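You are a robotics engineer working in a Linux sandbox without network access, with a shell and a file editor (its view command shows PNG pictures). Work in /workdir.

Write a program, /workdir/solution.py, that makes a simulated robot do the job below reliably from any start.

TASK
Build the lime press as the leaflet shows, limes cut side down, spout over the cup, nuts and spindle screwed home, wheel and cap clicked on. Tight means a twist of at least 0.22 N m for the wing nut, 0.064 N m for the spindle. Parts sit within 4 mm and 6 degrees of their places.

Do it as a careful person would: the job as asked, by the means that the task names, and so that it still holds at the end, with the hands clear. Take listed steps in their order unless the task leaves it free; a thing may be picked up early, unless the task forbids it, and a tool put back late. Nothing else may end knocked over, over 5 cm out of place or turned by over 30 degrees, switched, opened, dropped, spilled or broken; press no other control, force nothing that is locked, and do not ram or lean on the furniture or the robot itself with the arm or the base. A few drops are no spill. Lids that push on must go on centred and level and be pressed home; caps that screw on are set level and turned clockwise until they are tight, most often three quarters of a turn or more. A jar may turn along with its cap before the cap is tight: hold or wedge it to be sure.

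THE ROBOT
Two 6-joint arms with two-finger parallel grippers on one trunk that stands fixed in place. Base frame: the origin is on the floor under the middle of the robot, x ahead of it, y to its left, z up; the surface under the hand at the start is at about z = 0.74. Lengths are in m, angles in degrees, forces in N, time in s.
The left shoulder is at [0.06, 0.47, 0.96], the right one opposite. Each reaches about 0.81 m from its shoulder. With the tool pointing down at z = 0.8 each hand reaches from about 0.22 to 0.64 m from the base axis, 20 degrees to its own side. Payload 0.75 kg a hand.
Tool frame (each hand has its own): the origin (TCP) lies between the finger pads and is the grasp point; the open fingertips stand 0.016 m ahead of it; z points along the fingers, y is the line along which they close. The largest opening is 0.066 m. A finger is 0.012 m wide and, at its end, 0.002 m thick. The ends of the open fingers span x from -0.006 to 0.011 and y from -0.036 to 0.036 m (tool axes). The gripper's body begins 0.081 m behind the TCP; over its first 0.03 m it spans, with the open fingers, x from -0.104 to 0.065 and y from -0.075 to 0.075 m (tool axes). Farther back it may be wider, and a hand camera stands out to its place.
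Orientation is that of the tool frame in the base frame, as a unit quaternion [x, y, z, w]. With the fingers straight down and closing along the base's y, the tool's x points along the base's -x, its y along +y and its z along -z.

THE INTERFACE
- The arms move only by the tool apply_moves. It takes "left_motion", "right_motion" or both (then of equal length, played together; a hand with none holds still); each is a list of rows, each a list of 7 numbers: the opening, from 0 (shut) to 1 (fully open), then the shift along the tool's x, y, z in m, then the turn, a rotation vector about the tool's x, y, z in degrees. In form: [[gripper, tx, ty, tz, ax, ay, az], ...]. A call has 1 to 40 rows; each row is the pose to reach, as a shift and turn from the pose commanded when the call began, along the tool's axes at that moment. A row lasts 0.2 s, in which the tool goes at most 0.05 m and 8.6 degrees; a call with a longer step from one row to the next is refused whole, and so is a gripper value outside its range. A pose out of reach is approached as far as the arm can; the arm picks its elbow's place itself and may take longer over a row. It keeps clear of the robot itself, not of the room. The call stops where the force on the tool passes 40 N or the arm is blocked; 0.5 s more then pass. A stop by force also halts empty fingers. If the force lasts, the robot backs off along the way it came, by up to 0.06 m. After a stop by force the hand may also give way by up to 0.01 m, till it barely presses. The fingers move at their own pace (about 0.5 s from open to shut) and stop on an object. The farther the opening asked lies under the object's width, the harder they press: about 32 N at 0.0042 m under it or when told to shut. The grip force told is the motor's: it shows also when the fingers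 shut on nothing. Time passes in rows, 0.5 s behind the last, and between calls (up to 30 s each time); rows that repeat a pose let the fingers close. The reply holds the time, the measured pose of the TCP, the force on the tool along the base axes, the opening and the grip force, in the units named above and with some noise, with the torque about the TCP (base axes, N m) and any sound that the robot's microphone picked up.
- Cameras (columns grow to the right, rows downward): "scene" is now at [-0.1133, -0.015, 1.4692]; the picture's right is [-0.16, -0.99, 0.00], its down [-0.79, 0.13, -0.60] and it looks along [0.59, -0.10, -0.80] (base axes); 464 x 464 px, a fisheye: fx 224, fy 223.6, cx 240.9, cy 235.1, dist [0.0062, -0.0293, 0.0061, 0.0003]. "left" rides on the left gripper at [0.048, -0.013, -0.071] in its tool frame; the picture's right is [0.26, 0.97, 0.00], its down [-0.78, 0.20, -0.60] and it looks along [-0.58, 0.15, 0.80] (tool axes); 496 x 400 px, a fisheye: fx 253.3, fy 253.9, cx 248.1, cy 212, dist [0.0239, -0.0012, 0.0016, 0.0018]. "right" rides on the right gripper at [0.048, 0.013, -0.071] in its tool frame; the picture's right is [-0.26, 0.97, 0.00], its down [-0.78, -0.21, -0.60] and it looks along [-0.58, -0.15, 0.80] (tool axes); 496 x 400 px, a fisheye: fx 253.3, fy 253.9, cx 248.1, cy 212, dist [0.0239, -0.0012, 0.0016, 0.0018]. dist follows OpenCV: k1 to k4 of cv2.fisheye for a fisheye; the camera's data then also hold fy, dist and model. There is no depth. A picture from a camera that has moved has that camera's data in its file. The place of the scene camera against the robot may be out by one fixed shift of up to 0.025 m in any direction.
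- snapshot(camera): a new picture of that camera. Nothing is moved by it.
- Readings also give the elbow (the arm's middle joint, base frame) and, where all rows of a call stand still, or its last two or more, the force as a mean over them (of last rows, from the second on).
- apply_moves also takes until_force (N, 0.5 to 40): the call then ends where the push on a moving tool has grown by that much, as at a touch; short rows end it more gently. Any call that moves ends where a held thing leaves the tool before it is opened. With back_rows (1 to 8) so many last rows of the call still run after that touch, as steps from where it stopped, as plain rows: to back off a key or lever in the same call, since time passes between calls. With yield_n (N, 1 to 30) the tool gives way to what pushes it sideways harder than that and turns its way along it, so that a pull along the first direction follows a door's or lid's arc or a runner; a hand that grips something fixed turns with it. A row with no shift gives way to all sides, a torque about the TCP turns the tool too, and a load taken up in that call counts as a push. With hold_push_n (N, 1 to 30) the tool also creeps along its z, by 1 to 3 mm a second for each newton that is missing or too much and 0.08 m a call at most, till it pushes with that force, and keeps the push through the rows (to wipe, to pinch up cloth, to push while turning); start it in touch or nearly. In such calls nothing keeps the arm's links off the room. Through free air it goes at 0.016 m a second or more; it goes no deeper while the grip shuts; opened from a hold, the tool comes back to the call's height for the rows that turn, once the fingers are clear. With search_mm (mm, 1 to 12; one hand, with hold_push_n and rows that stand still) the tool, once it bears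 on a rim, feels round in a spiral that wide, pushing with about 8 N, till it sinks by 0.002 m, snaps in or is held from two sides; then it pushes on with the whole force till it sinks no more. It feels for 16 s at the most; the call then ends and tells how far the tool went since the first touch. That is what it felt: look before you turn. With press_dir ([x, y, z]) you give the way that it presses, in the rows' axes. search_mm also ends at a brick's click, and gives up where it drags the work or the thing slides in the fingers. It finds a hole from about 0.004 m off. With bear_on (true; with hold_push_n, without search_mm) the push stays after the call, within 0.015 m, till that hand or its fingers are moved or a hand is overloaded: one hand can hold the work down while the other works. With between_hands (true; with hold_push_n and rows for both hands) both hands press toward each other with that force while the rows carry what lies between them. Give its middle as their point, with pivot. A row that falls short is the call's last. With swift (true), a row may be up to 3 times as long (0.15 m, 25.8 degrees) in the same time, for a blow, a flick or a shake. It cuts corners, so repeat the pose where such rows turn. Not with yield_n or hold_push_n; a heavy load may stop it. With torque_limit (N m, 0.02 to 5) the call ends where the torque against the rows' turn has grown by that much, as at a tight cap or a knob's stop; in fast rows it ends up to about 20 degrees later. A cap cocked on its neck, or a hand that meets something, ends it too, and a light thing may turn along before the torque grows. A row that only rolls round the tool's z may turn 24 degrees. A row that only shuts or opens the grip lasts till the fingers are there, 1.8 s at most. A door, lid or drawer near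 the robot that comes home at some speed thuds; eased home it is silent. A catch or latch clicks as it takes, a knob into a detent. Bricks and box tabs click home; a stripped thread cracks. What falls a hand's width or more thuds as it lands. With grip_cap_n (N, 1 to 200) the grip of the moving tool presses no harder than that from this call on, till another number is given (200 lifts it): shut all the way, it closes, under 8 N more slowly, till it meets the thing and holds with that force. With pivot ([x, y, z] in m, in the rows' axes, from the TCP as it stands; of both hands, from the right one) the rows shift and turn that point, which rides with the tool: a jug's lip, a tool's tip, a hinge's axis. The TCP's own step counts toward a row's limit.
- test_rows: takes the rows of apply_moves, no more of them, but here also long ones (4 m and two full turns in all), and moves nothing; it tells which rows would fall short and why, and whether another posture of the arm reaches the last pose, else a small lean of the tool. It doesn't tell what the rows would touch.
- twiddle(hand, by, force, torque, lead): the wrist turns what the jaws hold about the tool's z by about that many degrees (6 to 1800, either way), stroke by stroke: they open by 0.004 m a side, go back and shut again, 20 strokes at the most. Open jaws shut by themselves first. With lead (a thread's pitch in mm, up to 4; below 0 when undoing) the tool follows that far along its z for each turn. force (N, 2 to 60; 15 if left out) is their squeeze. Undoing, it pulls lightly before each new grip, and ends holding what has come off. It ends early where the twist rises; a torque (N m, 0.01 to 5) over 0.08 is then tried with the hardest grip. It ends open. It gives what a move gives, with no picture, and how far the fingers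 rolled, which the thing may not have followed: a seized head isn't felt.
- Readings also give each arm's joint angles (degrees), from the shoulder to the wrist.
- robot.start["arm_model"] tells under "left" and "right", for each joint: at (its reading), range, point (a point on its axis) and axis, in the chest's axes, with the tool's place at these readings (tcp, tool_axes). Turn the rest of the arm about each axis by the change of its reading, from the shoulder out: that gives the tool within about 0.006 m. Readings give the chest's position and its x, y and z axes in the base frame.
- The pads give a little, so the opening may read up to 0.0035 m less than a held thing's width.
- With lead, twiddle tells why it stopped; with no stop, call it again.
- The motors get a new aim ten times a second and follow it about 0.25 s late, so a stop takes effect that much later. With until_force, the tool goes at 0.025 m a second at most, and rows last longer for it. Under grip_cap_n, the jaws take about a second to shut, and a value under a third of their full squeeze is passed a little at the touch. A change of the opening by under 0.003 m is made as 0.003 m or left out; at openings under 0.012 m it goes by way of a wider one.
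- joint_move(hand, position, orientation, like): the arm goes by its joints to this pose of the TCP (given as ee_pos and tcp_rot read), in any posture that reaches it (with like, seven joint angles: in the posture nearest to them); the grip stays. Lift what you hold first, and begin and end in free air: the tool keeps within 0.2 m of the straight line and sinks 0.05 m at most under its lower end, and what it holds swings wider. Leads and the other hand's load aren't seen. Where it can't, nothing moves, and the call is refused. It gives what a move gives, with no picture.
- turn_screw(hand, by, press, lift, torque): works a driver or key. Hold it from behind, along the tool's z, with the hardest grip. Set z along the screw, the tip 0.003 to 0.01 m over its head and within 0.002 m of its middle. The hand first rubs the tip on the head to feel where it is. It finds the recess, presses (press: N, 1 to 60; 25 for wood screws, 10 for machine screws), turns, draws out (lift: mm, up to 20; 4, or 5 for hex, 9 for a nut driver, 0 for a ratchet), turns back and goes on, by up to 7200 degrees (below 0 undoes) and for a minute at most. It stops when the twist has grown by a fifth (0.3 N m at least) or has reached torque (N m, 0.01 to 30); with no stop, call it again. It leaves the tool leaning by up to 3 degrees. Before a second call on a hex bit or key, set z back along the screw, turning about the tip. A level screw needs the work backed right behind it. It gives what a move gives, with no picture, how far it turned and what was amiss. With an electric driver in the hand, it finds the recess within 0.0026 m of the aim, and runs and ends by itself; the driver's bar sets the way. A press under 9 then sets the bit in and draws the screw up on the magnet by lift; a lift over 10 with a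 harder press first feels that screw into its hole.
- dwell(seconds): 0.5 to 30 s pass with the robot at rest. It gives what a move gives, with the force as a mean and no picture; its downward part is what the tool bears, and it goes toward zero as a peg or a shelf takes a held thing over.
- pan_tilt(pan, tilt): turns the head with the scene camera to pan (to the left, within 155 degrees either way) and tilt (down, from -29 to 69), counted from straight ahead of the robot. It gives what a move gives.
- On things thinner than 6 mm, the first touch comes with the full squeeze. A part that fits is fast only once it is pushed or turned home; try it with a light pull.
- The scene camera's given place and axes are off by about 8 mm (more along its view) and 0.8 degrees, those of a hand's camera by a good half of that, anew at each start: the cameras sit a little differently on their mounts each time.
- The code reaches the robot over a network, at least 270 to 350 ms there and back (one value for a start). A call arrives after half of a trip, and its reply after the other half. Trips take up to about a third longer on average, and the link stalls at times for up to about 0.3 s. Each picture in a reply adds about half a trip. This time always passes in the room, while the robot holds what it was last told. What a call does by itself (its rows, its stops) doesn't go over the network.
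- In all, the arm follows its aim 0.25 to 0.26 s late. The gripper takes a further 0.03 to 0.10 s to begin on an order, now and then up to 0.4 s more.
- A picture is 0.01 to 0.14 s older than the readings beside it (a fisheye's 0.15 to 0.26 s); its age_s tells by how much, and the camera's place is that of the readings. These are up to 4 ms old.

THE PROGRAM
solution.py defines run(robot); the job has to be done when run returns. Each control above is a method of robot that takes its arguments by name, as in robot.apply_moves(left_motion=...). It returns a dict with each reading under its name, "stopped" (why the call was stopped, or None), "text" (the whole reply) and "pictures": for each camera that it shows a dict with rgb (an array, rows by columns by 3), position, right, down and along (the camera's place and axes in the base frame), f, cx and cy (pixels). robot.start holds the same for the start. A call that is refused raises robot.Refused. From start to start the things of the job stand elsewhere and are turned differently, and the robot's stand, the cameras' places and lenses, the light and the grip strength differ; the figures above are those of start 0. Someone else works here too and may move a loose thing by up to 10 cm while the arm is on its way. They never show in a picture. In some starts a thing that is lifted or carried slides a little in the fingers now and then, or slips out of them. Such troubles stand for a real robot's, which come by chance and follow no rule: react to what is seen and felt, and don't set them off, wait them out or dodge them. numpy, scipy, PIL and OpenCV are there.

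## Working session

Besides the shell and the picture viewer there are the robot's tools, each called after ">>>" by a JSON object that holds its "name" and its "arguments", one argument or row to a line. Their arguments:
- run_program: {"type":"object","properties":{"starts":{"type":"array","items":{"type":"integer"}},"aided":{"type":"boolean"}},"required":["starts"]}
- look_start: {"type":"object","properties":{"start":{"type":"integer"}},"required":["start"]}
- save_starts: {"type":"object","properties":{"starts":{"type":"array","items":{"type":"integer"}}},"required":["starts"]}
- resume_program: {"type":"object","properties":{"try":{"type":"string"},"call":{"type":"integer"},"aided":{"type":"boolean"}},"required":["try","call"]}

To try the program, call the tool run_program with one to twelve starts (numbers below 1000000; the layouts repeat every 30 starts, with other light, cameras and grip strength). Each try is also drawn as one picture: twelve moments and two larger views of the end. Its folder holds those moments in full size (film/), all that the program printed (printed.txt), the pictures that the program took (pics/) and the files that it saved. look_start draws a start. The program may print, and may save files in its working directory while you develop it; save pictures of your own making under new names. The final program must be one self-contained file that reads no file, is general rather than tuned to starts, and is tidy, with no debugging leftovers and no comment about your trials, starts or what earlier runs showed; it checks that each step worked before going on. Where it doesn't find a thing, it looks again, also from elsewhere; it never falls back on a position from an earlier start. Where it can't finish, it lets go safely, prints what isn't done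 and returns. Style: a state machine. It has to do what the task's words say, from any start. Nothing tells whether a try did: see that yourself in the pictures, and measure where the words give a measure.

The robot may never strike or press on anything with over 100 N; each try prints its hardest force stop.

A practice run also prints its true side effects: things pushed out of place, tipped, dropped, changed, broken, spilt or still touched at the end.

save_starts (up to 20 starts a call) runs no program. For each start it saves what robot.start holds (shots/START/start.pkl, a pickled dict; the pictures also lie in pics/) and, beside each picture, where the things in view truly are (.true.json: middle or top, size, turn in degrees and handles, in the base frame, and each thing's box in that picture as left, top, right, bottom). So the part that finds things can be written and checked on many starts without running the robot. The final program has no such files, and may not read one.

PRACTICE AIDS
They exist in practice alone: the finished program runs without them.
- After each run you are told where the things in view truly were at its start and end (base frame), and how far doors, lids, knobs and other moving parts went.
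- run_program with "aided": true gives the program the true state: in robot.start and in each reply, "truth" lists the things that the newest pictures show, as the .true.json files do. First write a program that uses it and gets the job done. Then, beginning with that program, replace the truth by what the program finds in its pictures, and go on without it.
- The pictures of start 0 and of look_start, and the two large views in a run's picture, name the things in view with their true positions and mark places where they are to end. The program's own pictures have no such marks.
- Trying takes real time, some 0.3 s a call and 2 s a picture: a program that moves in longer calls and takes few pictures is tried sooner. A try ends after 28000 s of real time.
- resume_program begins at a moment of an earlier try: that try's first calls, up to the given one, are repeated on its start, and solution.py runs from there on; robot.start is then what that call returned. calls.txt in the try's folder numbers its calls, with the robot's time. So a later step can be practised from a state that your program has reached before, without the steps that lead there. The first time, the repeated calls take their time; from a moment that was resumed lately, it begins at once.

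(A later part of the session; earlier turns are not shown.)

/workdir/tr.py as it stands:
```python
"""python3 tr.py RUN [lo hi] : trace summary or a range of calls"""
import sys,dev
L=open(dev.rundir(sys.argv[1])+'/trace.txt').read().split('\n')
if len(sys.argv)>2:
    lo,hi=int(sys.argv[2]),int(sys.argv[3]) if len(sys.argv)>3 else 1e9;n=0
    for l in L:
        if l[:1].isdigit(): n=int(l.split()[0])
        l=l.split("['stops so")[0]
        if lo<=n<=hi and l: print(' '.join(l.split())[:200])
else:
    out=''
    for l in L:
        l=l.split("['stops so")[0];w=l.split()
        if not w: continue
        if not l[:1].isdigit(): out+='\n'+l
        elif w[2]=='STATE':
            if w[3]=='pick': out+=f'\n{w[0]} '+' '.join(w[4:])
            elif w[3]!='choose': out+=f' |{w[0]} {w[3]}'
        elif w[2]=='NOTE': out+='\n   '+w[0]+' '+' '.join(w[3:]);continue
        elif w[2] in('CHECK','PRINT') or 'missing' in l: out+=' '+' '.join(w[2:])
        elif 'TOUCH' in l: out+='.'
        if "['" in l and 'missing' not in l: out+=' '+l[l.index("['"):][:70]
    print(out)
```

>>> {"name": "run_program", "arguments": {
  "starts": [57,60,63,68,76,77,78,79,80,85,88]
}}

```text
start 57: the program ran to its end; ended at 2411 s after 996 calls; force stops 0; side effects: none; picture: runs/044_start57/film.png
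truly, at the start (base frame, m): screw press base middle [0.424, 0.1, 0.837], turned -94.0 degrees; juice cup middle [0.332, -0.085, 0.76], turned -116.0 degrees; pip strainer middle [0.261, 0.061, 0.751], turned 99.0 degrees; juice pan middle [0.491, 0.315, 0.754], turned -90.0 degrees; slotted press ring middle [0.692, 0.453, 0.765], turned -54.0 degrees; brass sieve middle [0.492, 0.561, 0.752], turned 74.0 degrees; lime half middle [0.359, -0.184, 0.758], turned -180.0 degrees; lime half middle [0.406, -0.359, 0.753], turned -30.0 degrees; lime half middle [0.274, -0.262, 0.761], turned -42.0 degrees; press plate middle [0.308, 0.319, 0.759], turned -76.0 degrees; crossbar middle [0.42, -0.197, 0.75], turned -88.0 degrees; brass sleeve middle [0.512, -0.369, 0.765], turned 167.0 degrees; washer middle [0.5, -0.2, 0.757], turned -98.0 degrees; brass sleeve middle [0.568, -0.371, 0.765], turned 118.0 degrees; washer middle [0.494, -0.239, 0.757], turned -98.0 degrees; wing nut middle [0.268, -0.005, 0.748], turned -25.0 degrees
truly, at the end (base frame, m): screw press base middle [0.386, 0.195, 0.837], turned -103.0 degrees; juice cup middle [0.317, 0.212, 0.774], turned -127.0 degrees; pip strainer middle [0.317, 0.211, 0.794], turned 56.0 degrees; juice pan middle [0.413, 0.19, 0.82], turned -103.0 degrees; slotted press ring middle [0.427, 0.186, 0.841], turned -18.0 degrees; press plate middle [0.429, 0.185, 0.865], turned -89.0 degrees; crossbar middle [0.427, 0.185, 0.912], turned -103.0 degrees; wing nut middle [0.309, -0.031, 0.748], turned -180.0 degrees; spindle middle [0.588, 0.151, 0.753], turned -93.0 degrees; hand wheel middle [0.309, -0.365, 0.753], turned 13.0 degrees; end cap middle [0.239, -0.122, 0.749], turned 82.0 degrees; small lime board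 middle [0.307, -0.254, 0.744], turned -93.0 degrees; parts board middle [0.528, -0.183, 0.757], turned -98.0 degrees
put_down: the sleeve has slipped out of the fingers
insert: the crossbar has slipped out of the fingers
pick: the nut has slipped out of the fingers
put_down: the right hand has met something
put_down: the right hand has met something
pick: the left hand doesn't get round the nut
pick: the right hand doesn't get round the nut
pick: the right hand doesn't get round the nut
pick: the nut isn't gripped
pick: the right arm can't reach
pick: the right arm can't reach
pick: the right arm can't reach
pick: the nut isn't gripped
pick: the right arm can't reach
pick: the left arm can't reach
clock 2410.3 calls 996 cpu 372 real 2021 MB 355

start 60: the program ran to its end; ended at 2493 s after 1077 calls; force stops 0; side effects: none; picture: runs/044_start60/film.png
truly, at the start (base frame, m): screw press base middle [0.397, 0.083, 0.837], turned -88.0 degrees; juice cup middle [0.22, -0.076, 0.76], turned 32.0 degrees; pip strainer middle [0.262, 0.252, 0.751], turned -103.0 degrees; juice pan middle [0.433, 0.302, 0.754], turned -85.0 degrees; slotted press ring middle [0.464, 0.468, 0.765], turned 86.0 degrees; brass sieve middle [0.311, 0.543, 0.752], turned -69.0 degrees; lime half middle [0.226, 0.108, 0.753], turned 24.0 degrees; lime half middle [0.223, -0.21, 0.761], turned 65.0 degrees; lime half middle [0.446, -0.39, 0.753], turned 23.0 degrees; press plate middle [0.237, 0.391, 0.759], turned -97.0 degrees; crossbar middle [0.365, -0.211, 0.75], turned -90.0 degrees; brass sleeve middle [0.54, 0.011, 0.765], turned 100.0 degrees; washer middle [0.447, -0.22, 0.757], turned -90.0 degrees; brass sleeve middle [0.316, -0.175, 0.765],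 turned 30.0 degrees; washer middle [0.447, -0.26, 0.757], turned -90.0 degrees; wing nut middle [0.369, -0.455, 0.748], turned -150.0 degrees
truly, at the end (base frame, m): screw press base middle [0.424, 0.215, 0.837], turned -124.0 degrees; juice cup middle [0.367, 0.253, 0.774], turned -1.0 degrees; pip strainer middle [0.367, 0.253, 0.794], turned -91.0 degrees; juice pan middle [0.449, 0.2, 0.82], turned -123.0 degrees; slotted press ring middle [0.46, 0.192, 0.841], turned 22.0 degrees; press plate middle [0.459, 0.192, 0.865], turned -99.0 degrees; crossbar middle [0.459, 0.192, 0.912], turned -123.0 degrees; washer middle [0.511, 0.27, 0.919], turned -40.0 degrees; washer middle [0.407, 0.114, 0.919], turned -35.0 degrees; wing nut middle [0.407, 0.113, 0.932], turned 32.0 degrees; wing nut middle [0.511, 0.27, 0.932], turned -146.0 degrees; spindle middle [0.459, 0.192, 0.932], turned 150.0 degrees; hand wheel middle [0.459, 0.192, 0.958], turned 30.0 degrees; end cap middle [0.459, 0.192, 0.976], turned -33.0 degrees; small lime board middle [0.252, -0.235, 0.744], turned -90.0 degrees; parts board middle [0.472, -0.201, 0.757], turned -90.0 degrees
pick: the right hand doesn't get round the nut
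pick: the right hand doesn't get round the nut
the press is built
clock 2492.6 calls 1077 cpu 302 real 2046 MB 444

start 63: the program ran to its end; ended at 2234 s after 868 calls; force stops 0; side effects: none; picture: runs/044_start63/film.png
truly, at the start (base frame, m): screw press base middle [0.433, 0.09, 0.837], turned -90.0 degrees; juice cup middle [0.267, 0.031, 0.76], turned -37.0 degrees; pip strainer middle [0.271, 0.151, 0.751], turned -86.0 degrees; juice pan middle [0.472, 0.307, 0.754], turned -92.0 degrees; slotted press ring middle [0.602, 0.496, 0.765], turned -15.0 degrees; brass sieve middle [0.362, 0.529, 0.752], turned 136.0 degrees; lime half middle [0.295, -0.094, 0.757], turned -33.0 degrees; lime half middle [0.344, -0.395, 0.753], turned 75.0 degrees; lime half middle [0.332, -0.259, 0.761], turned 95.0 degrees; press plate middle [0.307, 0.334, 0.759], turned -89.0 degrees; crossbar middle [0.411, -0.201, 0.75], turned -82.0 degrees; brass sleeve middle [0.571, 0.024, 0.765], turned -79.0 degrees; washer middle [0.497, -0.22, 0.757], turned -90.0 degrees; brass sleeve middle [0.662, -0.344, 0.765], turned 119.0 degrees; washer middle [0.497, -0.26, 0.757], turned -90.0 degrees; wing nut middle [0.68, -0.126, 0.748], turned 112.0 degrees
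truly, at the end (base frame, m): screw press base middle [0.428, 0.202, 0.837], turned -126.0 degrees; juice cup middle [0.372, 0.243, 0.774], turned -13.0 degrees; pip strainer middle [0.373, 0.242, 0.794], turned -72.0 degrees; juice pan middle [0.451, 0.185, 0.82], turned -123.0 degrees; slotted press ring middle [0.465, 0.177, 0.841], turned -18.0 degrees; brass sieve middle [0.463, 0.177, 0.828], turned 132.0 degrees; lime half middle [0.463, 0.147, 0.833], turned 92.0 degrees; press plate middle [0.464, 0.178, 0.865], turned -92.0 degrees; crossbar middle [0.462, 0.176, 0.912], turned 53.0 degrees; wing nut middle [0.272, -0.046, 0.748], turned 179.0 degrees; wing nut middle [0.296, -0.201, 0.756], turned -8.0 degrees; spindle middle [0.394, -0.047, 0.753], turned 50.0 degrees; hand wheel middle [0.531, -0.398, 0.748], turned -6.0 degrees; end cap middle [0.25, -0.268, 0.749], turned 131.0 degrees; small lime board middle [0.325, -0.208, 0.744], turned -88.0 degrees; parts board middle [0.526, -0.2, 0.757], turned -90.0 degrees
pick: the left hand has met something
pick: the left hand doesn't get round the nut
pick: the right arm can't reach
pick: the right hand doesn't get round the nut
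pick: the nut isn't gripped
pick: the right hand doesn't get round the nut
pick: the left arm can't reach
pick: the left arm can't reach
pick: the left arm can't reach
pick: the left arm can't reach
pick: the left arm can't reach
pick: the left arm can't reach
pick: the left arm can't reach
pick: the left arm can't reach
pick: the left arm can't reach
clock 2233.3 calls 868 cpu 356 real 1879 MB 350

start 68: the program ran to its end; ended at 2487 s after 1070 calls; force stops 0; side effects: none; picture: runs/044_start68/film.png
truly, at the start (base frame, m): screw press base middle [0.533, 0.09, 0.837], turned -90.0 degrees; juice cup middle [0.367, 0.007, 0.76], turned 115.0 degrees; pip strainer middle [0.378, 0.225, 0.751], turned -94.0 degrees; juice pan middle [0.58, 0.356, 0.754], turned -77.0 degrees; slotted press ring middle [0.689, 0.554, 0.765], turned -34.0 degrees; brass sieve middle [0.462, 0.545, 0.752], turned 175.0 degrees; lime half middle [0.379, -0.179, 0.759], turned 29.0 degrees; lime half middle [0.454, -0.296, 0.759], turned -18.0 degrees; lime half middle [0.36, -0.352, 0.761], turned -134.0 degrees; press plate middle [0.39, 0.334, 0.759], turned -81.0 degrees; crossbar middle [0.51, -0.428, 0.75], turned 180.0 degrees; brass sleeve middle [0.753, -0.372, 0.765], turned -130.0 degrees; washer middle [0.597, -0.22, 0.757], turned -90.0 degrees; brass sleeve middle [0.458, -0.069, 0.765], turned -157.0 degrees; washer middle [0.597, -0.26, 0.757], turned -90.0 degrees; wing nut middle [0.371, 0.158, 0.748], turned 114.0 degrees
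truly, at the end (base frame, m): screw press base middle [0.397, 0.205, 0.837], turned -114.0 degrees; juice cup middle [0.334, 0.232, 0.774], turned 138.0 degrees; pip strainer middle [0.334, 0.231, 0.794], turned -88.0 degrees; juice pan middle [0.424, 0.195, 0.82], turned -118.0 degrees; slotted press ring middle [0.437, 0.188, 0.841], turned -45.0 degrees; brass sieve middle [0.435, 0.186, 0.828], turned 92.0 degrees; press plate middle [0.438, 0.187, 0.865], turned -104.0 degrees; crossbar middle [0.436, 0.188, 0.912], turned -114.0 degrees; brass sleeve middle [0.398, 0.102, 0.877], turned -154.0 degrees; washer middle [0.474, 0.274, 0.919], turned -80.0 degrees; brass sleeve middle [0.474, 0.275, 0.877], turned -150.0 degrees; washer middle [0.398, 0.103, 0.919], turned -89.0 degrees; wing nut middle [0.474, 0.274, 0.932], turned 41.0 degrees; wing nut middle [0.398, 0.102, 0.932], turned -122.0 degrees; spindle middle [0.436, 0.188, 0.932], turned -141.0 degrees; hand wheel middle [0.436, 0.188, 0.958], turned -121.0 degrees
turn_pan: the pan isn't gripped
turn_pan: the pan isn't gripped
the press is built
clock 2486.6 calls 1070 cpu 256 real 1971 MB 369

start 76: the program ran to its end; ended at 2584 s after 1067 calls; force stops 0; side effects: none; picture: runs/044_start76/film.png
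truly, at the start (base frame, m): screw press base middle [0.433, 0.09, 0.837], turned -90.0 degrees; juice cup middle [0.26, 0.094, 0.76], turned -178.0 degrees; pip strainer middle [0.27, 0.183, 0.751], turned -9.0 degrees; juice pan middle [0.475, 0.301, 0.754], turned -94.0 degrees; slotted press ring middle [0.523, 0.567, 0.765], turned -22.0 degrees; brass sieve middle [0.304, 0.593, 0.752], turned -32.0 degrees; lime half middle [0.328, -0.085, 0.761], turned -157.0 degrees; lime half middle [0.302, -0.204, 0.761], turned -92.0 degrees; lime half middle [0.326, -0.28, 0.758], turned -179.0 degrees; press plate middle [0.306, 0.343, 0.759], turned -87.0 degrees; crossbar middle [0.399, -0.186, 0.75], turned -90.0 degrees; brass sleeve middle [0.621, -0.027, 0.765], turned -5.0 degrees; washer middle [0.497, -0.22, 0.757], turned -90.0 degrees; brass sleeve middle [0.273, -0.318, 0.765], turned -26.0 degrees; washer middle [0.497, -0.26, 0.757], turned -90.0 degrees; wing nut middle [0.342, -0.405, 0.748], turned 62.0 degrees
truly, at the end (base frame, m): screw press base middle [0.428, 0.213, 0.837], turned -129.0 degrees; juice cup middle [0.374, 0.256, 0.774], turned -157.0 degrees; pip strainer middle [0.375, 0.256, 0.794], turned -2.0 degrees; juice pan middle [0.449, 0.195, 0.82], turned -129.0 degrees; slotted press ring middle [0.461, 0.186, 0.841], turned -34.0 degrees; brass sieve middle [0.461, 0.185, 0.828], turned 50.0 degrees; lime half middle [0.455, 0.156, 0.833], turned 79.0 degrees; press plate middle [0.462, 0.186, 0.865], turned -95.0 degrees; crossbar middle [0.46, 0.186, 0.912], turned 51.0 degrees; washer middle [0.519, 0.26, 0.919], turned -64.0 degrees; washer middle [0.402, 0.113, 0.919], turned -48.0 degrees; wing nut middle [0.402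, 0.113, 0.932], turned -153.0 degrees; wing nut middle [0.52, 0.26, 0.932], turned 41.0 degrees; spindle middle [0.46, 0.186, 0.932], turned 42.0 degrees; hand wheel middle [0.46, 0.186, 0.958], turned -163.0 degrees; end cap middle [0.46, 0.186, 0.976], turned -44.0 degrees
turn_pan: the pan isn't gripped
pick: the sieve isn't where it should be
turn_pan: the pan isn't gripped
pick: the left arm can't reach
pick: the left arm can't reach
put_down: the nut has slipped out of the fingers
the press is built
clock 2583.3 calls 1067 cpu 308 real 2061 MB 364

start 77: the program ran to its end; ended at 454 s after 174 calls; force stops 0; side effects: sp pan is still touched; picture: runs/044_start77/film.png
truly, at the start (base frame, m): screw press base middle [0.469, 0.084, 0.837], turned -92.0 degrees; juice cup middle [0.246, 0.039, 0.76], turned 87.0 degrees; pip strainer middle [0.266, 0.256, 0.751], turned 175.0 degrees; juice pan middle [0.476, 0.336, 0.754], turned -93.0 degrees; slotted press ring middle [0.582, 0.543, 0.765], turned 85.0 degrees; brass sieve middle [0.356, 0.537, 0.752], turned 161.0 degrees; lime half middle [0.29, -0.171, 0.761], turned 156.0 degrees; lime half middle [0.235, -0.26, 0.753], turned 49.0 degrees; lime half middle [0.244, -0.393, 0.753], turned -98.0 degrees; press plate middle [0.306, 0.378, 0.759], turned -96.0 degrees; crossbar middle [0.397, -0.168, 0.75], turned -87.0 degrees; brass sleeve middle [0.526, -0.306, 0.773], turned 112.0 degrees; washer middle [0.497, -0.22, 0.757], turned -90.0 degrees; brass sleeve middle [0.62, -0.224, 0.765], turned 131.0 degrees; washer middle [0.497, -0.26, 0.757], turned -90.0 degrees; wing nut middle [0.287, -0.082, 0.748], turned -56.0 degrees
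truly, at the end (base frame, m): screw press base middle [0.4, 0.223, 0.837], turned -138.0 degrees; juice cup middle [0.354, 0.275, 0.774], turned 65.0 degrees; pip strainer middle [0.354, 0.274, 0.794], turned 155.0 degrees; juice pan middle [0.429, 0.156, 0.924], turned -12.0 degrees; slotted press ring middle [0.582, 0.543, 0.765], turned 85.0 degrees; brass sieve middle [0.356, 0.537, 0.752], turned 161.0 degrees; lime half middle [0.29, -0.171, 0.761], turned 156.0 degrees; lime half middle [0.235, -0.26, 0.753], turned 49.0 degrees; lime half middle [0.244, -0.393, 0.753], turned -98.0 degrees; press plate middle [0.306, 0.378, 0.759], turned -96.0 degrees; crossbar middle [0.397, -0.168, 0.75], turned -87.0 degrees; brass sleeve middle [0.526, -0.306, 0.773], turned 112.0 degrees; washer middle [0.497, -0.22, 0.757], turned -90.0 degrees; washer middle [0.497, -0.26, 0.757], turned -90.0 degrees; wing nut middle [0.287, -0.082, 0.748], turned -56.0 degrees; wing nut middle [0.436, -0.313, 0.748], turned -12.0 degrees
[[-1. ,  0. ,  0. ,  0.1],
       [ 0. ,  1. ,  0. ,  0. ],
       [ 0. ,  0. , -1. ,  0. ],
       [ 0. ,  0. ,  0. ,  1. ]]), width=0.0274, cost=0.0, seating=0.0, squeeze=200) is not in list

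recover: Grasp(tool=array([[-1. ,  0. ,  0. ,  0.1],
       [ 0. ,  1. ,  0. ,  0. ],
       [ 0. ,  0. , -1. ,  0. ],
       [ 0. ,  0. ,  0. ,  1. ]]), width=0.0274, cost=0.0, seating=0.0, squeeze=200) is not in list
Traceback (most recent call last):
  File "solution.py", line 1986, in step
    return state()
  File "solution.py", line 2023, in recover
    self.transfer = plan_put_down(self.transfer, terrain, staging)
                    ~~~~~~~~~~~~~^^^^^^^^^^^^^^^^^^^^^^^^^^^^^^^^^
  File "solution.py", line 1596, in plan_put_down
    costs, turns = (table[:, GRASPS[name].index(transfer.grasp)] for table in grasp_costs(arm, name, frames, terrain))
    ^^^^^^^^^^^^
  File "solution.py", line 1596, in <genexpr>
    costs, turns = (table[:, GRASPS[name].index(transfer.grasp)] for table in grasp_costs(arm, name, frames, terrain))
                             ~~~~~~~~~~~~~~~~~~^^^^^^^^^^^^^^^^
ValueError: Grasp(tool=array([[-1. ,  0. ,  0. ,  0.1],
       [ 0. ,  1. ,  0. ,  0. ],
       [ 0. ,  0. , -1. ,  0. ],
       [ 0. ,  0. ,  0. ,  1. ]]), width=0.0274, cost=0.0, seating=0.0, squeeze=200) is not in list

recover: Grasp(tool=array([[-1. ,  0. ,  0. ,  0.1],
       [ 0. ,  1. ,  0. ,  0. ],
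       [ 0. ,  0. , -1. ,  0. ],
       [ 0. ,  0. ,  0. ,  1. ]]), width=0.0274, cost=0.0, seating=0.0, squeeze=200) is not in list
Traceback (most recent call last):
  File "solution.py", line 1986, in step
    return state()
  File "solution.py", line 2023, in recover
    self.transfer = plan_put_down(self.transfer, terrain, staging)
                    ~~~~~~~~~~~~~^^^^^^^^^^^^^^^^^^^^^^^^^^^^^^^^^
  File "solution.py", line 1596, in plan_put_down
    costs, turns = (table[:, GRASPS[name].index(transfer.grasp)] for table in grasp_costs(arm, name, frames, terrain))
    ^^^^^^^^^^^^
  File "solution.py", line 1596, in <genexpr>
    costs, turns = (table[:, GRASPS[name].index(transfer.grasp)] for table in grasp_costs(arm, name, frames, terrain))
                             ~~~~~~~~~~~~~~~~~~^^^^^^^^^^^^^^^^
ValueError: Grasp(tool=array([[-1. ,  0. ,  0. ,  0.1],
       [ 0. ,  1. ,  0. ,  0. ],
       [ 0. ,  0. , -1. ,  0. ],
       [ 0. ,  0. ,  0. ,  1. ]]), width=0.0274, cost=0.0, seating=0.0, squeeze=200) is not in list

clock 454.3 calls 174 cpu 126 real 739 MB 327

start 78: the program ran to its end; ended at 2569 s after 1051 calls; force stops 0; side effects: none; picture: runs/044_start78/film.png
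truly, at the start (base frame, m): screw press base middle [0.433, -0.01, 0.837], turned -90.0 degrees; juice cup middle [0.267, 0.031, 0.76], turned 145.0 degrees; pip strainer middle [0.299, 0.151, 0.751], turned -84.0 degrees; juice pan middle [0.491, 0.206, 0.754], turned -90.0 degrees; slotted press ring middle [0.589, 0.403, 0.765], turned -59.0 degrees; brass sieve middle [0.358, 0.464, 0.752], turned 172.0 degrees; lime half middle [0.319, -0.426, 0.761], turned 163.0 degrees; lime half middle [0.308, -0.26, 0.761], turned -17.0 degrees; lime half middle [0.252, -0.169, 0.753], turned -125.0 degrees; press plate middle [0.287, 0.264, 0.759], turned -2.0 degrees; crossbar middle [0.413, -0.265, 0.75], turned -83.0 degrees; brass sleeve middle [0.282, -0.093, 0.765], turned 71.0 degrees; washer middle [0.499, -0.333, 0.757], turned -89.0 degrees; brass sleeve middle [0.321, -0.203, 0.765], turned 168.0 degrees; washer middle [0.5, -0.373, 0.757], turned -89.0 degrees; wing nut middle [0.595, -0.32, 0.748], turned 10.0 degrees
truly, at the end (base frame, m): screw press base middle [0.37, 0.208, 0.837], turned -106.0 degrees; juice cup middle [0.303, 0.227, 0.774], turned 159.0 degrees; pip strainer middle [0.304, 0.226, 0.794], turned -71.0 degrees; juice pan middle [0.397, 0.201, 0.82], turned -107.0 degrees; slotted press ring middle [0.411, 0.196, 0.841], turned -102.0 degrees; press plate middle [0.412, 0.196, 0.865], turned 12.0 degrees; crossbar middle [0.41, 0.197, 0.912], turned -106.0 degrees; washer middle [0.435, 0.287, 0.919], turned -41.0 degrees; washer middle [0.385, 0.107, 0.919], turned -10.0 degrees; wing nut middle [0.436, 0.287, 0.932], turned -131.0 degrees; wing nut middle [0.384, 0.106, 0.932], turned -114.0 degrees; spindle middle [0.41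, 0.197, 0.932], turned 84.0 degrees; hand wheel middle [0.41, 0.197, 0.958], turned 118.0 degrees; end cap middle [0.41, 0.197, 0.976], turned 171.0 degrees; small lime board middle [0.302, -0.335, 0.744], turned -90.0 degrees; parts board middle [0.525, -0.312, 0.757], turned -89.0 degrees
the press is built
clock 2568.6 calls 1051 cpu 312 real 2068 MB 359

start 79: the program ran to its end; ended at 2587 s after 1010 calls; force stops 0; side effects: none; picture: runs/044_start79/film.png
truly, at the start (base frame, m): screw press base middle [0.429, 0.136, 0.837], turned -87.0 degrees; juice cup middle [0.232, 0.046, 0.76], turned 2.0 degrees; pip strainer middle [0.247, 0.17, 0.751], turned 120.0 degrees; juice pan middle [0.444, 0.37, 0.754], turned -80.0 degrees; slotted press ring middle [0.672, 0.562, 0.765], turned 141.0 degrees; brass sieve middle [0.3, 0.577, 0.752], turned -95.0 degrees; lime half middle [0.233, -0.169, 0.761], turned -15.0 degrees; lime half middle [0.236, -0.029, 0.753], turned 139.0 degrees; lime half middle [0.292, -0.212, 0.757], turned 84.0 degrees; press plate middle [0.25, 0.377, 0.759], turned -86.0 degrees; crossbar middle [0.36, -0.125, 0.75], turned -90.0 degrees; brass sleeve middle [0.641, -0.043, 0.765], turned -14.0 degrees; washer middle [0.447, -0.17, 0.757], turned -90.0 degrees; brass sleeve middle [0.408, -0.082, 0.765], turned -52.0 degrees; washer middle [0.447, -0.21, 0.757], turned -90.0 degrees; wing nut middle [0.203, -0.223, 0.756], turned 46.0 degrees
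truly, at the end (base frame, m): screw press base middle [0.382, 0.195, 0.837], turned -135.0 degrees; juice cup middle [0.333, 0.244, 0.774], turned -28.0 degrees; pip strainer middle [0.335, 0.242, 0.794], turned -120.0 degrees; juice pan middle [0.402, 0.175, 0.82], turned -136.0 degrees; slotted press ring middle [0.413, 0.164, 0.841], turned 57.0 degrees; lime half middle [0.391, 0.185, 0.833], turned 78.0 degrees; press plate middle [0.413, 0.164, 0.865], turned -86.0 degrees; crossbar middle [0.412, 0.164, 0.912], turned 45.0 degrees; spindle middle [0.435, 0.189, 0.931], turned 144.0 degrees; hand wheel middle [0.406, -0.285, 0.753], turned -5.0 degrees; end cap middle [0.586, -0.099, 0.749], turned 96.0 degrees; small lime board middle [0.239, -0.176, 0.744], turned -101.0 degrees; parts board middle [0.476, -0.15, 0.757], turned -90.0 degrees
insert: the crossbar has slipped out of the fingers
pick: the right hand was stopped: out of reach
pick: the right hand was stopped: out of reach
pick: the right hand was stopped: out of reach
pick: the right hand doesn't get round the nut
regrip: the spindle isn't gripped
not done: spindle, wheel, cap
clock 2565.0 calls 1010 cpu 319 real 2014 MB 346

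start 80: the program ran to its end; ended at 2603 s after 1103 calls; force stops 0; side effects: none; picture: runs/044_start80/film.png
truly, at the start (base frame, m): screw press base middle [0.533, -0.01, 0.837], turned -90.0 degrees; juice cup middle [0.441, -0.175, 0.76], turned 95.0 degrees; pip strainer middle [0.357, 0.138, 0.751], turned 129.0 degrees; juice pan middle [0.599, 0.249, 0.754], turned -105.0 degrees; slotted press ring middle [0.734, 0.429, 0.765], turned 4.0 degrees; brass sieve middle [0.444, 0.447, 0.752], turned -43.0 degrees; lime half middle [0.423, -0.258, 0.761], turned -73.0 degrees; lime half middle [0.405, -0.326, 0.761], turned -88.0 degrees; lime half middle [0.407, -0.392, 0.761], turned -88.0 degrees; press plate middle [0.41, 0.252, 0.759], turned -90.0 degrees; crossbar middle [0.516, -0.266, 0.75], turned -89.0 degrees; brass sleeve middle [0.606, -0.291, 0.773], turned 29.0 degrees; washer middle [0.59, -0.366, 0.757], turned -87.0 degrees; brass sleeve middle [0.485, -0.422, 0.765], turned 94.0 degrees; washer middle [0.592, -0.406, 0.757], turned -87.0 degrees; wing nut middle [0.753, -0.32, 0.748], turned -44.0 degrees
truly, at the end (base frame, m): screw press base middle [0.402, 0.205, 0.837], turned -112.0 degrees; juice cup middle [0.338, 0.23, 0.774], turned 102.0 degrees; pip strainer middle [0.339, 0.229, 0.794], turned 144.0 degrees; juice pan middle [0.428, 0.195, 0.82], turned -113.0 degrees; slotted press ring middle [0.441, 0.189, 0.841], turned 174.0 degrees; brass sieve middle [0.439, 0.187, 0.828], turned -110.0 degrees; press plate middle [0.442, 0.188, 0.865], turned -98.0 degrees; crossbar middle [0.44, 0.189, 0.912], turned -112.0 degrees; brass sleeve middle [0.476, 0.276, 0.877], turned 47.0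 degrees; washer middle [0.476, 0.276, 0.919], turned -91.0 degrees; brass sleeve middle [0.405, 0.102, 0.877], turned 89.0 degrees; washer middle [0.406, 0.102, 0.919], turned -32.0 degrees; wing nut middle [0.405, 0.102, 0.932], turned -135.0 degrees; wing nut middle [0.477, 0.276, 0.932], turned 42.0 degrees; spindle middle [0.44, 0.189, 0.932], turned -105.0 degrees; hand wheel middle [0.44, 0.189, 0.958], turned 85.0 degrees
put_down: the spindle isn't where it should be
the press is built
clock 2602.3 calls 1103 cpu 291 real 2057 MB 407

start 85: the program ran to its end; ended at 2542 s after 1021 calls; force stops 1, the hardest at 40 N; side effects: none; picture: runs/044_start85/film.png
truly, at the start (base frame, m): screw press base middle [0.442, 0.006, 0.837], turned 0.0 degrees; juice cup middle [0.274, -0.106, 0.76], turned -57.0 degrees; pip strainer middle [0.258, 0.125, 0.751], turned -83.0 degrees; juice pan middle [0.499, 0.249, 0.754], turned -86.0 degrees; slotted press ring middle [0.683, 0.396, 0.765], turned -4.0 degrees; brass sieve middle [0.42, 0.478, 0.752], turned 73.0 degrees; lime half middle [0.303, -0.26, 0.761], turned -88.0 degrees; lime half middle [0.275, -0.322, 0.761], turned 78.0 degrees; lime half middle [0.309, -0.506, 0.753], turned -45.0 degrees; press plate middle [0.314, 0.267, 0.759], turned -62.0 degrees; crossbar middle [0.386, -0.258, 0.75], turned -89.0 degrees; brass sleeve middle [0.341, -0.14, 0.765], turned -117.0 degrees; washer middle [0.481, -0.294, 0.757], turned -90.0 degrees; brass sleeve middle [0.508, -0.468, 0.765], turned 76.0 degrees; washer middle [0.481, -0.334, 0.757], turned -90.0 degrees; wing nut middle [0.421, -0.517, 0.748], turned 3.0 degrees
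truly, at the end (base frame, m): screw press base middle [0.332, 0.081, 0.837], turned 3.0 degrees; juice cup middle [0.335, 0.011, 0.774], turned -9.0 degrees; pip strainer middle [0.334, 0.012, 0.794], turned -140.0 degrees; juice pan middle [0.331, 0.108, 0.82], turned 3.0 degrees; slotted press ring middle [0.33, 0.124, 0.841], turned -121.0 degrees; brass sieve middle [0.329, 0.122, 0.828], turned 31.0 degrees; press plate middle [0.331, 0.122, 0.865], turned 152.0 degrees; crossbar middle [0.329, 0.123, 0.912], turned 3.0 degrees; washer middle [0.235, 0.118, 0.919], turned -95.0 degrees; washer middle [0.422, 0.128, 0.919], turned -22.0 degrees; wing nut middle [0.423, 0.128, 0.932], turned -7.0 degrees; wing nut middle [0.235, 0.117, 0.932], turned -22.0 degrees; spindle middle [0.329, 0.123, 0.932], turned -159.0 degrees; hand wheel middle [0.329, 0.123, 0.958], turned 111.0 degrees; end cap middle [0.329, 0.123, 0.976], turned -43.0 degrees; small lime board middle [0.305, -0.325, 0.744], turned -88.0 degrees
insert: the left hand was stopped: stopped in row 4 (left hand): the force on the tool passed its limit at 40 N (the readings are from after the stop); the commanded pose is now the measured one
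the press is built
clock 2541.9 calls 1021 cpu 264 real 1971 MB 352

start 88: the program ran to its end; ended at 3103 s after 1227 calls; force stops 0; side effects: none; picture: runs/044_start88/film.png
truly, at the start (base frame, m): screw press base middle [0.411, 0.005, 0.837], turned -94.0 degrees; juice cup middle [0.352, -0.175, 0.76], turned 161.0 degrees; pip strainer middle [0.239, -0.014, 0.751], turned -170.0 degrees; juice pan middle [0.491, 0.241, 0.754], turned 1.0 degrees; slotted press ring middle [0.553, 0.434, 0.765], turned 65.0 degrees; brass sieve middle [0.382, 0.435, 0.752], turned 2.0 degrees; lime half middle [0.302, -0.519, 0.753], turned -149.0 degrees; lime half middle [0.297, -0.378, 0.761], turned -100.0 degrees; lime half middle [0.354, -0.448, 0.757], turned -98.0 degrees; press plate middle [0.288, 0.21, 0.759], turned 164.0 degrees; crossbar middle [0.428, -0.278, 0.75], turned -84.0 degrees; brass sleeve middle [0.24, -0.255, 0.765], turned 161.0 degrees; washer middle [0.497, -0.32, 0.757], turned -90.0 degrees; brass sleeve middle [0.258, -0.168, 0.765], turned 73.0 degrees; washer middle [0.497, -0.36, 0.757], turned -90.0 degrees; wing nut middle [0.747, -0.346, 0.748], turned 125.0 degrees
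truly, at the end (base frame, m): screw press base middle [0.37, 0.208, 0.837], turned -109.0 degrees; juice cup middle [0.304, 0.231, 0.774], turned 157.0 degrees; pip strainer middle [0.302, 0.231, 0.794], turned -40.0 degrees; juice pan middle [0.396, 0.2, 0.82], turned -111.0 degrees; slotted press ring middle [0.41, 0.193, 0.841], turned 15.0 degrees; press plate middle [0.409, 0.194, 0.865], turned 173.0 degrees; crossbar middle [0.41, 0.193, 0.912], turned -109.0 degrees; washer middle [0.44, 0.283, 0.919], turned -29.0 degrees; washer middle [0.38, 0.105, 0.919], turned -2.0 degrees; wing nut middle [0.379, 0.105, 0.932], turned -117.0 degrees; wing nut middle [0.44, 0.283, 0.932], turned 58.0 degrees; spindle middle [0.41, 0.193, 0.932], turned -154.0 degrees; hand wheel middle [0.41, 0.193, 0.958], turned -142.0 degrees; end cap middle [0.41, 0.193, 0.976], turned 49.0 degrees; small lime board middle [0.316, -0.336, 0.744], turned -89.0 degrees; parts board middle [0.519, -0.299, 0.757], turned -91.0 degrees
insert: the ring has slipped out of the fingers
insert: the sieve has slipped out of the fingers
pick: the nut isn't gripped
pick: the right arm can't reach
the press is built
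clock 3102.5 calls 1227 cpu 362 real 2254 MB 337
```

```bash
cd /workdir; python3 /tmp/t13.py 044 2>&1 | tail -60; python3 tr.py 044.63 | tail -28 | cut -c1-260
```

```text
w11 ly 0 044.57 981 r lean90 ax[ 0. -0.] roll18 z755.0 s0.43 err[ 0.4  1.  -0.8] Fz2.6 op10.8 0.38 [ 1.7 -0. 2.1] [-2.6 -8.4 0. ]
w11 ly 0 044.63 809 l lean90 ax[-0. -0.] roll19 z748.5 s0.42 err[ 1.   0.7 -1.9] Fz1.7 op10.7 0.47 [-1.2 0.8 2.5] [-2.9 1.4 -0.2]
w11 ly 0 044.78 652 r lean90 ax[0.1 0. ] roll19 z748.2 s0.39 err[-2.  -0.1 -1.8] Fz2.0 op10.7 0.20 [-1.6 -0.3 -0.3] [-0. 0.7 -0.7]
w11 ly 20 044.63 778 r lean90 ax[-0.1  0. ] roll19 z748.2 s0.28 err[-1.4 -0.8 -2.7] Fz10.0 op10.5 0.35 [-1.9 -0.2 -0.8] [ 0.1 -0.4 -0.3]
w34 ly 35 044.79 652 r lean66 ax[-0.6 -0.4] roll19 z755.4 s0.46 err[ 0.6  0.6 -2. ] Fz9.3 op31.8 0.41 [0.4 0.3 0. ] [ 0.1 -0.4 0.6]
w38 ly 44 044.80 818 r lean49 ax[ 0.7 -0.7] roll0 z748.6 s0.39 err[-2.5 -0.9 -0.5] Fz2.6 op38.3 0.43 [-0. 0.9 0.2] [-0.4 0.2 -0.1]
w38 ly 50 044.76 675 r lean136 ax[-0.6  0.7] roll0 z746.0 s0.40 err[-1.2 -0.9 -1. ] Fz6.3 op38.4 0.41 [ 0.1 -0.5 0.6] [-0.6 -0.1 1.2]
w39 ly 0 044.57 932 r lean90 ax[-1. -0.] roll19 z754.9 s0.42 err[ 0.6  4.1 -3.5] Fz5.9 op9.2 FAIL
w39 ly 0 044.63 759 l lean90 ax[-1. -0.] roll19 z749.3 s0.37 err[ 2.2  4.7 -2. ] Fz11.9 op12.2 FAIL
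w39 ly 0 044.88 849 r lean90 ax[-1. -0.] roll19 z747.2 s0.34 err[ 0.  -2.5 -3.8] Fz12.0 op38.7 0.42 [1.3 0.1 0.7] [0.2 3.5 2. ]
w39 ly 1 044.60 675 r lean90 ax[1. 0.] roll19 z756.9 s0.45 err[-0.  -0.4 -5. ] Fz11.3 op38.8 0.43 [-1.3 -0.4 -0.6] [-0.2 -0.4 1.4]
w39 ly 20 044.57 729 l lean110 ax[-0.9  0.3] roll0 z749.1 s0.39 err[-1.   1.6 -2. ] Fz5.5 op38.8 0.32 [ 0.4 -0.1 -0.1] [-0. 0.1 -0.4]
w39 ly 20 044.76 702 l lean70 ax[ 0.9 -0.3] roll19 z749.1 s0.41 err[-2.2 -1.7 -5. ] Fz21.4 op38.8 0.46 [-0.5 0.2 -0.6] [-0.2 -0.5 -0.6]
w39 ly 35 044.57 920 r lean55 ax[-0.8 -0.6] roll19 z755.2 s0.45 err[ 3.3  4.7 -3.5] Fz10.1 op- FAIL
w39 ly 35 044.57 961 r lean55 ax[-0.9 -0.5] roll1 z756.8 s0.46 err[-0.3  1.7 -0.1] Fz3.8 op15.6 FAIL
w39 ly 35 044.60 647 r lean55 ax[-0.8 -0.6] roll19 z756.6 s0.49 err[ 4.2 -0.2 -4.9] Fz8.9 op- FAIL
w39 ly 35 044.63 742 r lean125 ax[-0.8  0.6] roll19 z751.2 s0.34 err[-4.9  0.1 -5.3] Fz9.3 op- FAIL
w39 ly 35 044.63 795 r lean55 ax[-0.9 -0.5] roll19 z748.8 s0.40 err[ 4.1 -2.8 -5.6] Fz17.2 op- FAIL
w39 ly 35 044.68 784 r lean55 ax[-0.8 -0.6] roll0 z748.1 s0.37 err[ 0.9  0.2 -3.4] Fz11.7 op38.7 0.50 [-0.4 0.1 -0. ] [ 0.2 1.2 -0.2]
w39 ly 35 044.76 811 r lean55 ax[-0.9 -0.5] roll0 z747.8 s0.42 err[ 2.1 -0.6 -2.9] Fz14.8 op38.8 0.44 [-1.5 -0.1 2.4] [ 0.4 -5.7 -0.4]
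w39 ly 35 044.78 763 r lean125 ax[-0.8  0.6] roll0 z747.7 s0.43 err[-2.   0.5 -0.9] Fz6.4 op38.9 0.38 [ 1.3 -0. 0.1] [ 0.4 0.7 -0.6]
w39 ly 35 044.79 668 r lean55 ax[-0.8 -0.6] roll19 z747.8 s0.45 err[ 3.3 -1.7 -4.3] Fz11.9 op38.5 0.47 [ 0.1 0.1 -1.6] [ 1.2 10.7 -2.1]
w39 ly 35 044.79 759 r lean55 ax[-0.8 -0.6] roll0 z747.6 s0.36 err[ 0.9 -0.1 -2.2] Fz11.3 op39.0 0.47 [-0.1 -0.1 0.4] [ 0.1 -0.3 -0.7]
w39 ly 35 044.88 827 r lean55 ax[-0.8 -0.6] roll0 z748.4 s0.39 err[ 1.  -0.1 -1.3] Fz4.7 op12.0 FAIL
w39 ly 44 044.57 746 r lean46 ax[-0.7 -0.7] roll19 z748.1 s0.32 err[ 3.9 -0.8 -4.2] Fz12.1 op38.4 FAIL
w39 ly 44 044.57 764 r lean46 ax[ 0.9 -0.5] roll2 z747.2 s0.26 err[-2.7 -1.9 -2.2] Fz9.8 op38.8 FAIL
w39 ly 44 044.57 797 l lean46 ax[ 0.7 -0.7] roll19 z748.5 s0.36 err[-4.1 -0.  -5.2] Fz14.5 op- FAIL
w39 ly 44 044.57 815 r lean46 ax[ 0.7 -0.7] roll19 z748.1 s0.38 err[-3.   2.7 -2.4] Fz11.5 op38.4 0.34 [-1.6 -0.6 -0.5] [ 0.6 -0.4 0.1]
w39 ly 44 044.60 663 r lean46 ax[-0.7 -0.7] roll19 z756.7 s0.46 err[ 7.  -0.  -3.6] Fz13.5 op- FAIL
w39 ly 44 044.60 691 r lean46 ax[ 0.7 -0.7] roll19 z747.4 s0.40 err[-4.5  0.7 -4.6] Fz9.9 op38.4 0.28 [-1.6 0.4 -0.8] [ 1.9 -0.3 -3.5]
w39 ly 44 044.60 785 r lean46 ax[ 0.7 -0.7] roll0 z748.5 s0.36 err[-1.1  0.2 -2.1] Fz17.7 op38.9 0.33 [0. 0.3 0. ] [ 0.3 1. -0.3]
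w39 ly 44 044.63 680 r lean134 ax[-0.7  0.7] roll0 z749.6 s0.36 err[-1.3 -0.6 -1.5] Fz5.0 op38.9 0.46 [ 0.4 -0.1 -0.1] [-0.1 -0.3 0.1]
w39 ly 44 044.63 720 l lean46 ax[ 0.7 -0.7] roll19 z748.2 s0.37 err[-6.9 -9.4  2.4] Fz23.1 op- FAIL
w39 ly 44 044.68 82 l lean46 ax[ 0.7 -0.7] roll0 z749.4 s0.41 err[-1.2  0.3 -1.6] Fz7.6 op39.0 0.44 [-0. -0.4 0.2] [-0.3 -0.3 0.9]
w39 ly 44 044.78 668 r lean46 ax[-0.7 -0.7] roll19 z748.6 s0.31 err[ 4.1 -1.2 -4. ] Fz13.5 op38.4 0.46 [ 0.4 -0.8 1.7] [ 1.9 -1.5 -1.8]
w39 ly 44 044.78 779 r lean46 ax[-0.7 -0.7] roll19 z748.7 s0.43 err[ 4.1 -0.9 -3.9] Fz10.8 op38.5 0.46 [ 0.9 -0. 0.6] [-0.1 -0.7 0.1]
w39 ly 44 044.79 630 r lean46 ax[ 0.7 -0.7] roll19 z754.6 s0.48 err[-5.4 -1.3 -3.7] Fz16.8 op- FAIL
w39 ly 44 044.80 834 r lean46 ax[ 0.7 -0.7] roll19 z748.9 s0.43 err[-3.3  3.4 -4.4] Fz14.7 op38.5 0.32 [ 0.3 -0. -2.7] [ 3.7 -1.9 0.4]
w39 ly 44 044.85 756 r lean46 ax[-0.7 -0.7] roll0 z748.4 s0.36 err[ 1.4  0.8 -1.2] Fz9.0 op38.7 0.46 [-0.6 -0.2 1.1] [ 0.9 -2.8 -0.5]
w39 ly 44 044.88 807 r lean134 ax[0.7 0.7] roll0 z755.8 s0.44 err[ 1.8  0.1 -1. ] Fz5.1 op39.0 0.37 [-2.2 -0.3 0.1] [-2.4 1. 3.1]
w39 ly 44 044.88 865 r lean46 ax[-0.7 -0.7] roll19 z748.1 s0.31 err[ 2.8  0.9 -3.7] Fz16.2 op38.7 0.42 [-0. -0.5 3.4] [ 1.7 -0.6 -1.1]
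w39 ly 44 044.88 958 r lean46 ax[-0.7 -0.7] roll0 z751.6 s0.37 err[ 1.7  0.7 -1.5] Fz6.1 op38.7 0.38 [-0.8 -0.3 3.4] [ 1.8 -0.5 -1.6]
w39 ly 50 044.57 908 r lean40 ax[ 0.6 -0.8] roll19 z755.0 s0.42 err[-4.1 -5.  -2.2] Fz9.5 op- FAIL
w39 ly 50 044.76 718 l lean40 ax[ 0.6 -0.8] roll19 z748.6 s0.47 err[-3.9  1.8 -3.3] Fz11.4 op38.4 FAIL
w39 ly 50 044.80 720 r lean40 ax[ 0.6 -0.8] roll0 z748.8 s0.41 err[-1.5 -0.2 -1.5] Fz8.4 op38.9 0.31 [-0.3 0.6 -0.2] [ 0.1 -0. 0.4]
w39 up 0 044.85 664 r lean0 ax[-0. -1.] roll0 z763.3 s0.39 err[-0.1 -0.   1.3] Fz1.5 op38.4 0.41 [1.4 0.2 0.5] [ 0.2 -0. -0.3]
456 left sleeve stage w18 lean30. |465 put_down.
472 left sleeve seat w18 lean0. |481 insert.. |493 check CHECK sleeve [-0.6 -0.5 0. ] [ 0. -0. -0.] True
497 right sleeve stage w18 lean20. |507 put_down.
514 left sleeve seat w18 lean0. |524 insert.. |537 check CHECK sleeve [-0.6 -0.8 -1.5] [-1. -0.3 0. ] True
541 right crossbar stage w30 lean0. |551 put_down.
558 left crossbar seat w30 lean0. |568 insert.. |582 check CHECK crossbar [0.2 0.6 0.1] [0.1 0.2 0. ] True
586 right washer stage w21 lean0. |596 put_down.
603 left washer seat w21 lean0. |613 insert.. |625 check CHECK washer [ 0.2 0.4 -0.9] [-0.5 0.7 0. ] True
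629 right washer stage w21 lean0. |639 put_down.
646 left washer seat w21 lean0. |656 insert.. |667 check CHECK washer [ 0. 0.3 -0.2] [-0.1 0.2 -0. ] True
671 right nut stage w39 lean134. |682 put_down.
689 left nut stage w39 lean55 PRINT pick: the left hand has met something |697 recover |698 review
707 left nut stage w39 lean46. PRINT pick: the left hand doesn't get round the nut |720 recover |721 review
725 right nut stage w39 lean110 PRINT pick: the right arm can't reach |730 recover
731 right nut stage w39 lean125. PRINT pick: the right hand doesn't get round the nut |742 recover |743 review
748 left nut stage w39 lean90. PRINT pick: the nut isn't gripped |760 recover |762 search |768 locate [('rack', np.float64(0.3)), ('nut', np.float64(0.33)), ('nut', np.float64(0.32))] missing []
768 right nut stage w11 lean90. |780 put_down.
787 right nut stage w39 lean55. PRINT pick: the right hand doesn't get round the nut |795 recover |796 review
800 left nut stage w11 lean90. |811 put_down.
818 left nut stage w39 lean46 PRINT pick: the left arm can't reach |822 recover
823 left nut stage w39 lean40 PRINT pick: the left arm can't reach |828 recover
829 left nut stage w39 lean46 PRINT pick: the left arm can't reach |834 recover
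835 left nut stage w39 lean46 PRINT pick: the left arm can't reach |840 recover
841 left nut stage w39 lean55 PRINT pick: the left arm can't reach |846 recover
847 left nut stage w39 lean40 PRINT pick: the left arm can't reach |852 recover
853 left nut stage w39 lean46 PRINT pick: the left arm can't reach |857 recover
858 left nut stage w39 lean46 PRINT pick: the left arm can't reach |863 recover
864 left nut stage w39 lean55 PRINT pick: the left arm can't reach PRINT clock 2233.3 calls 868 cpu 356 real 1879 MB 350
```

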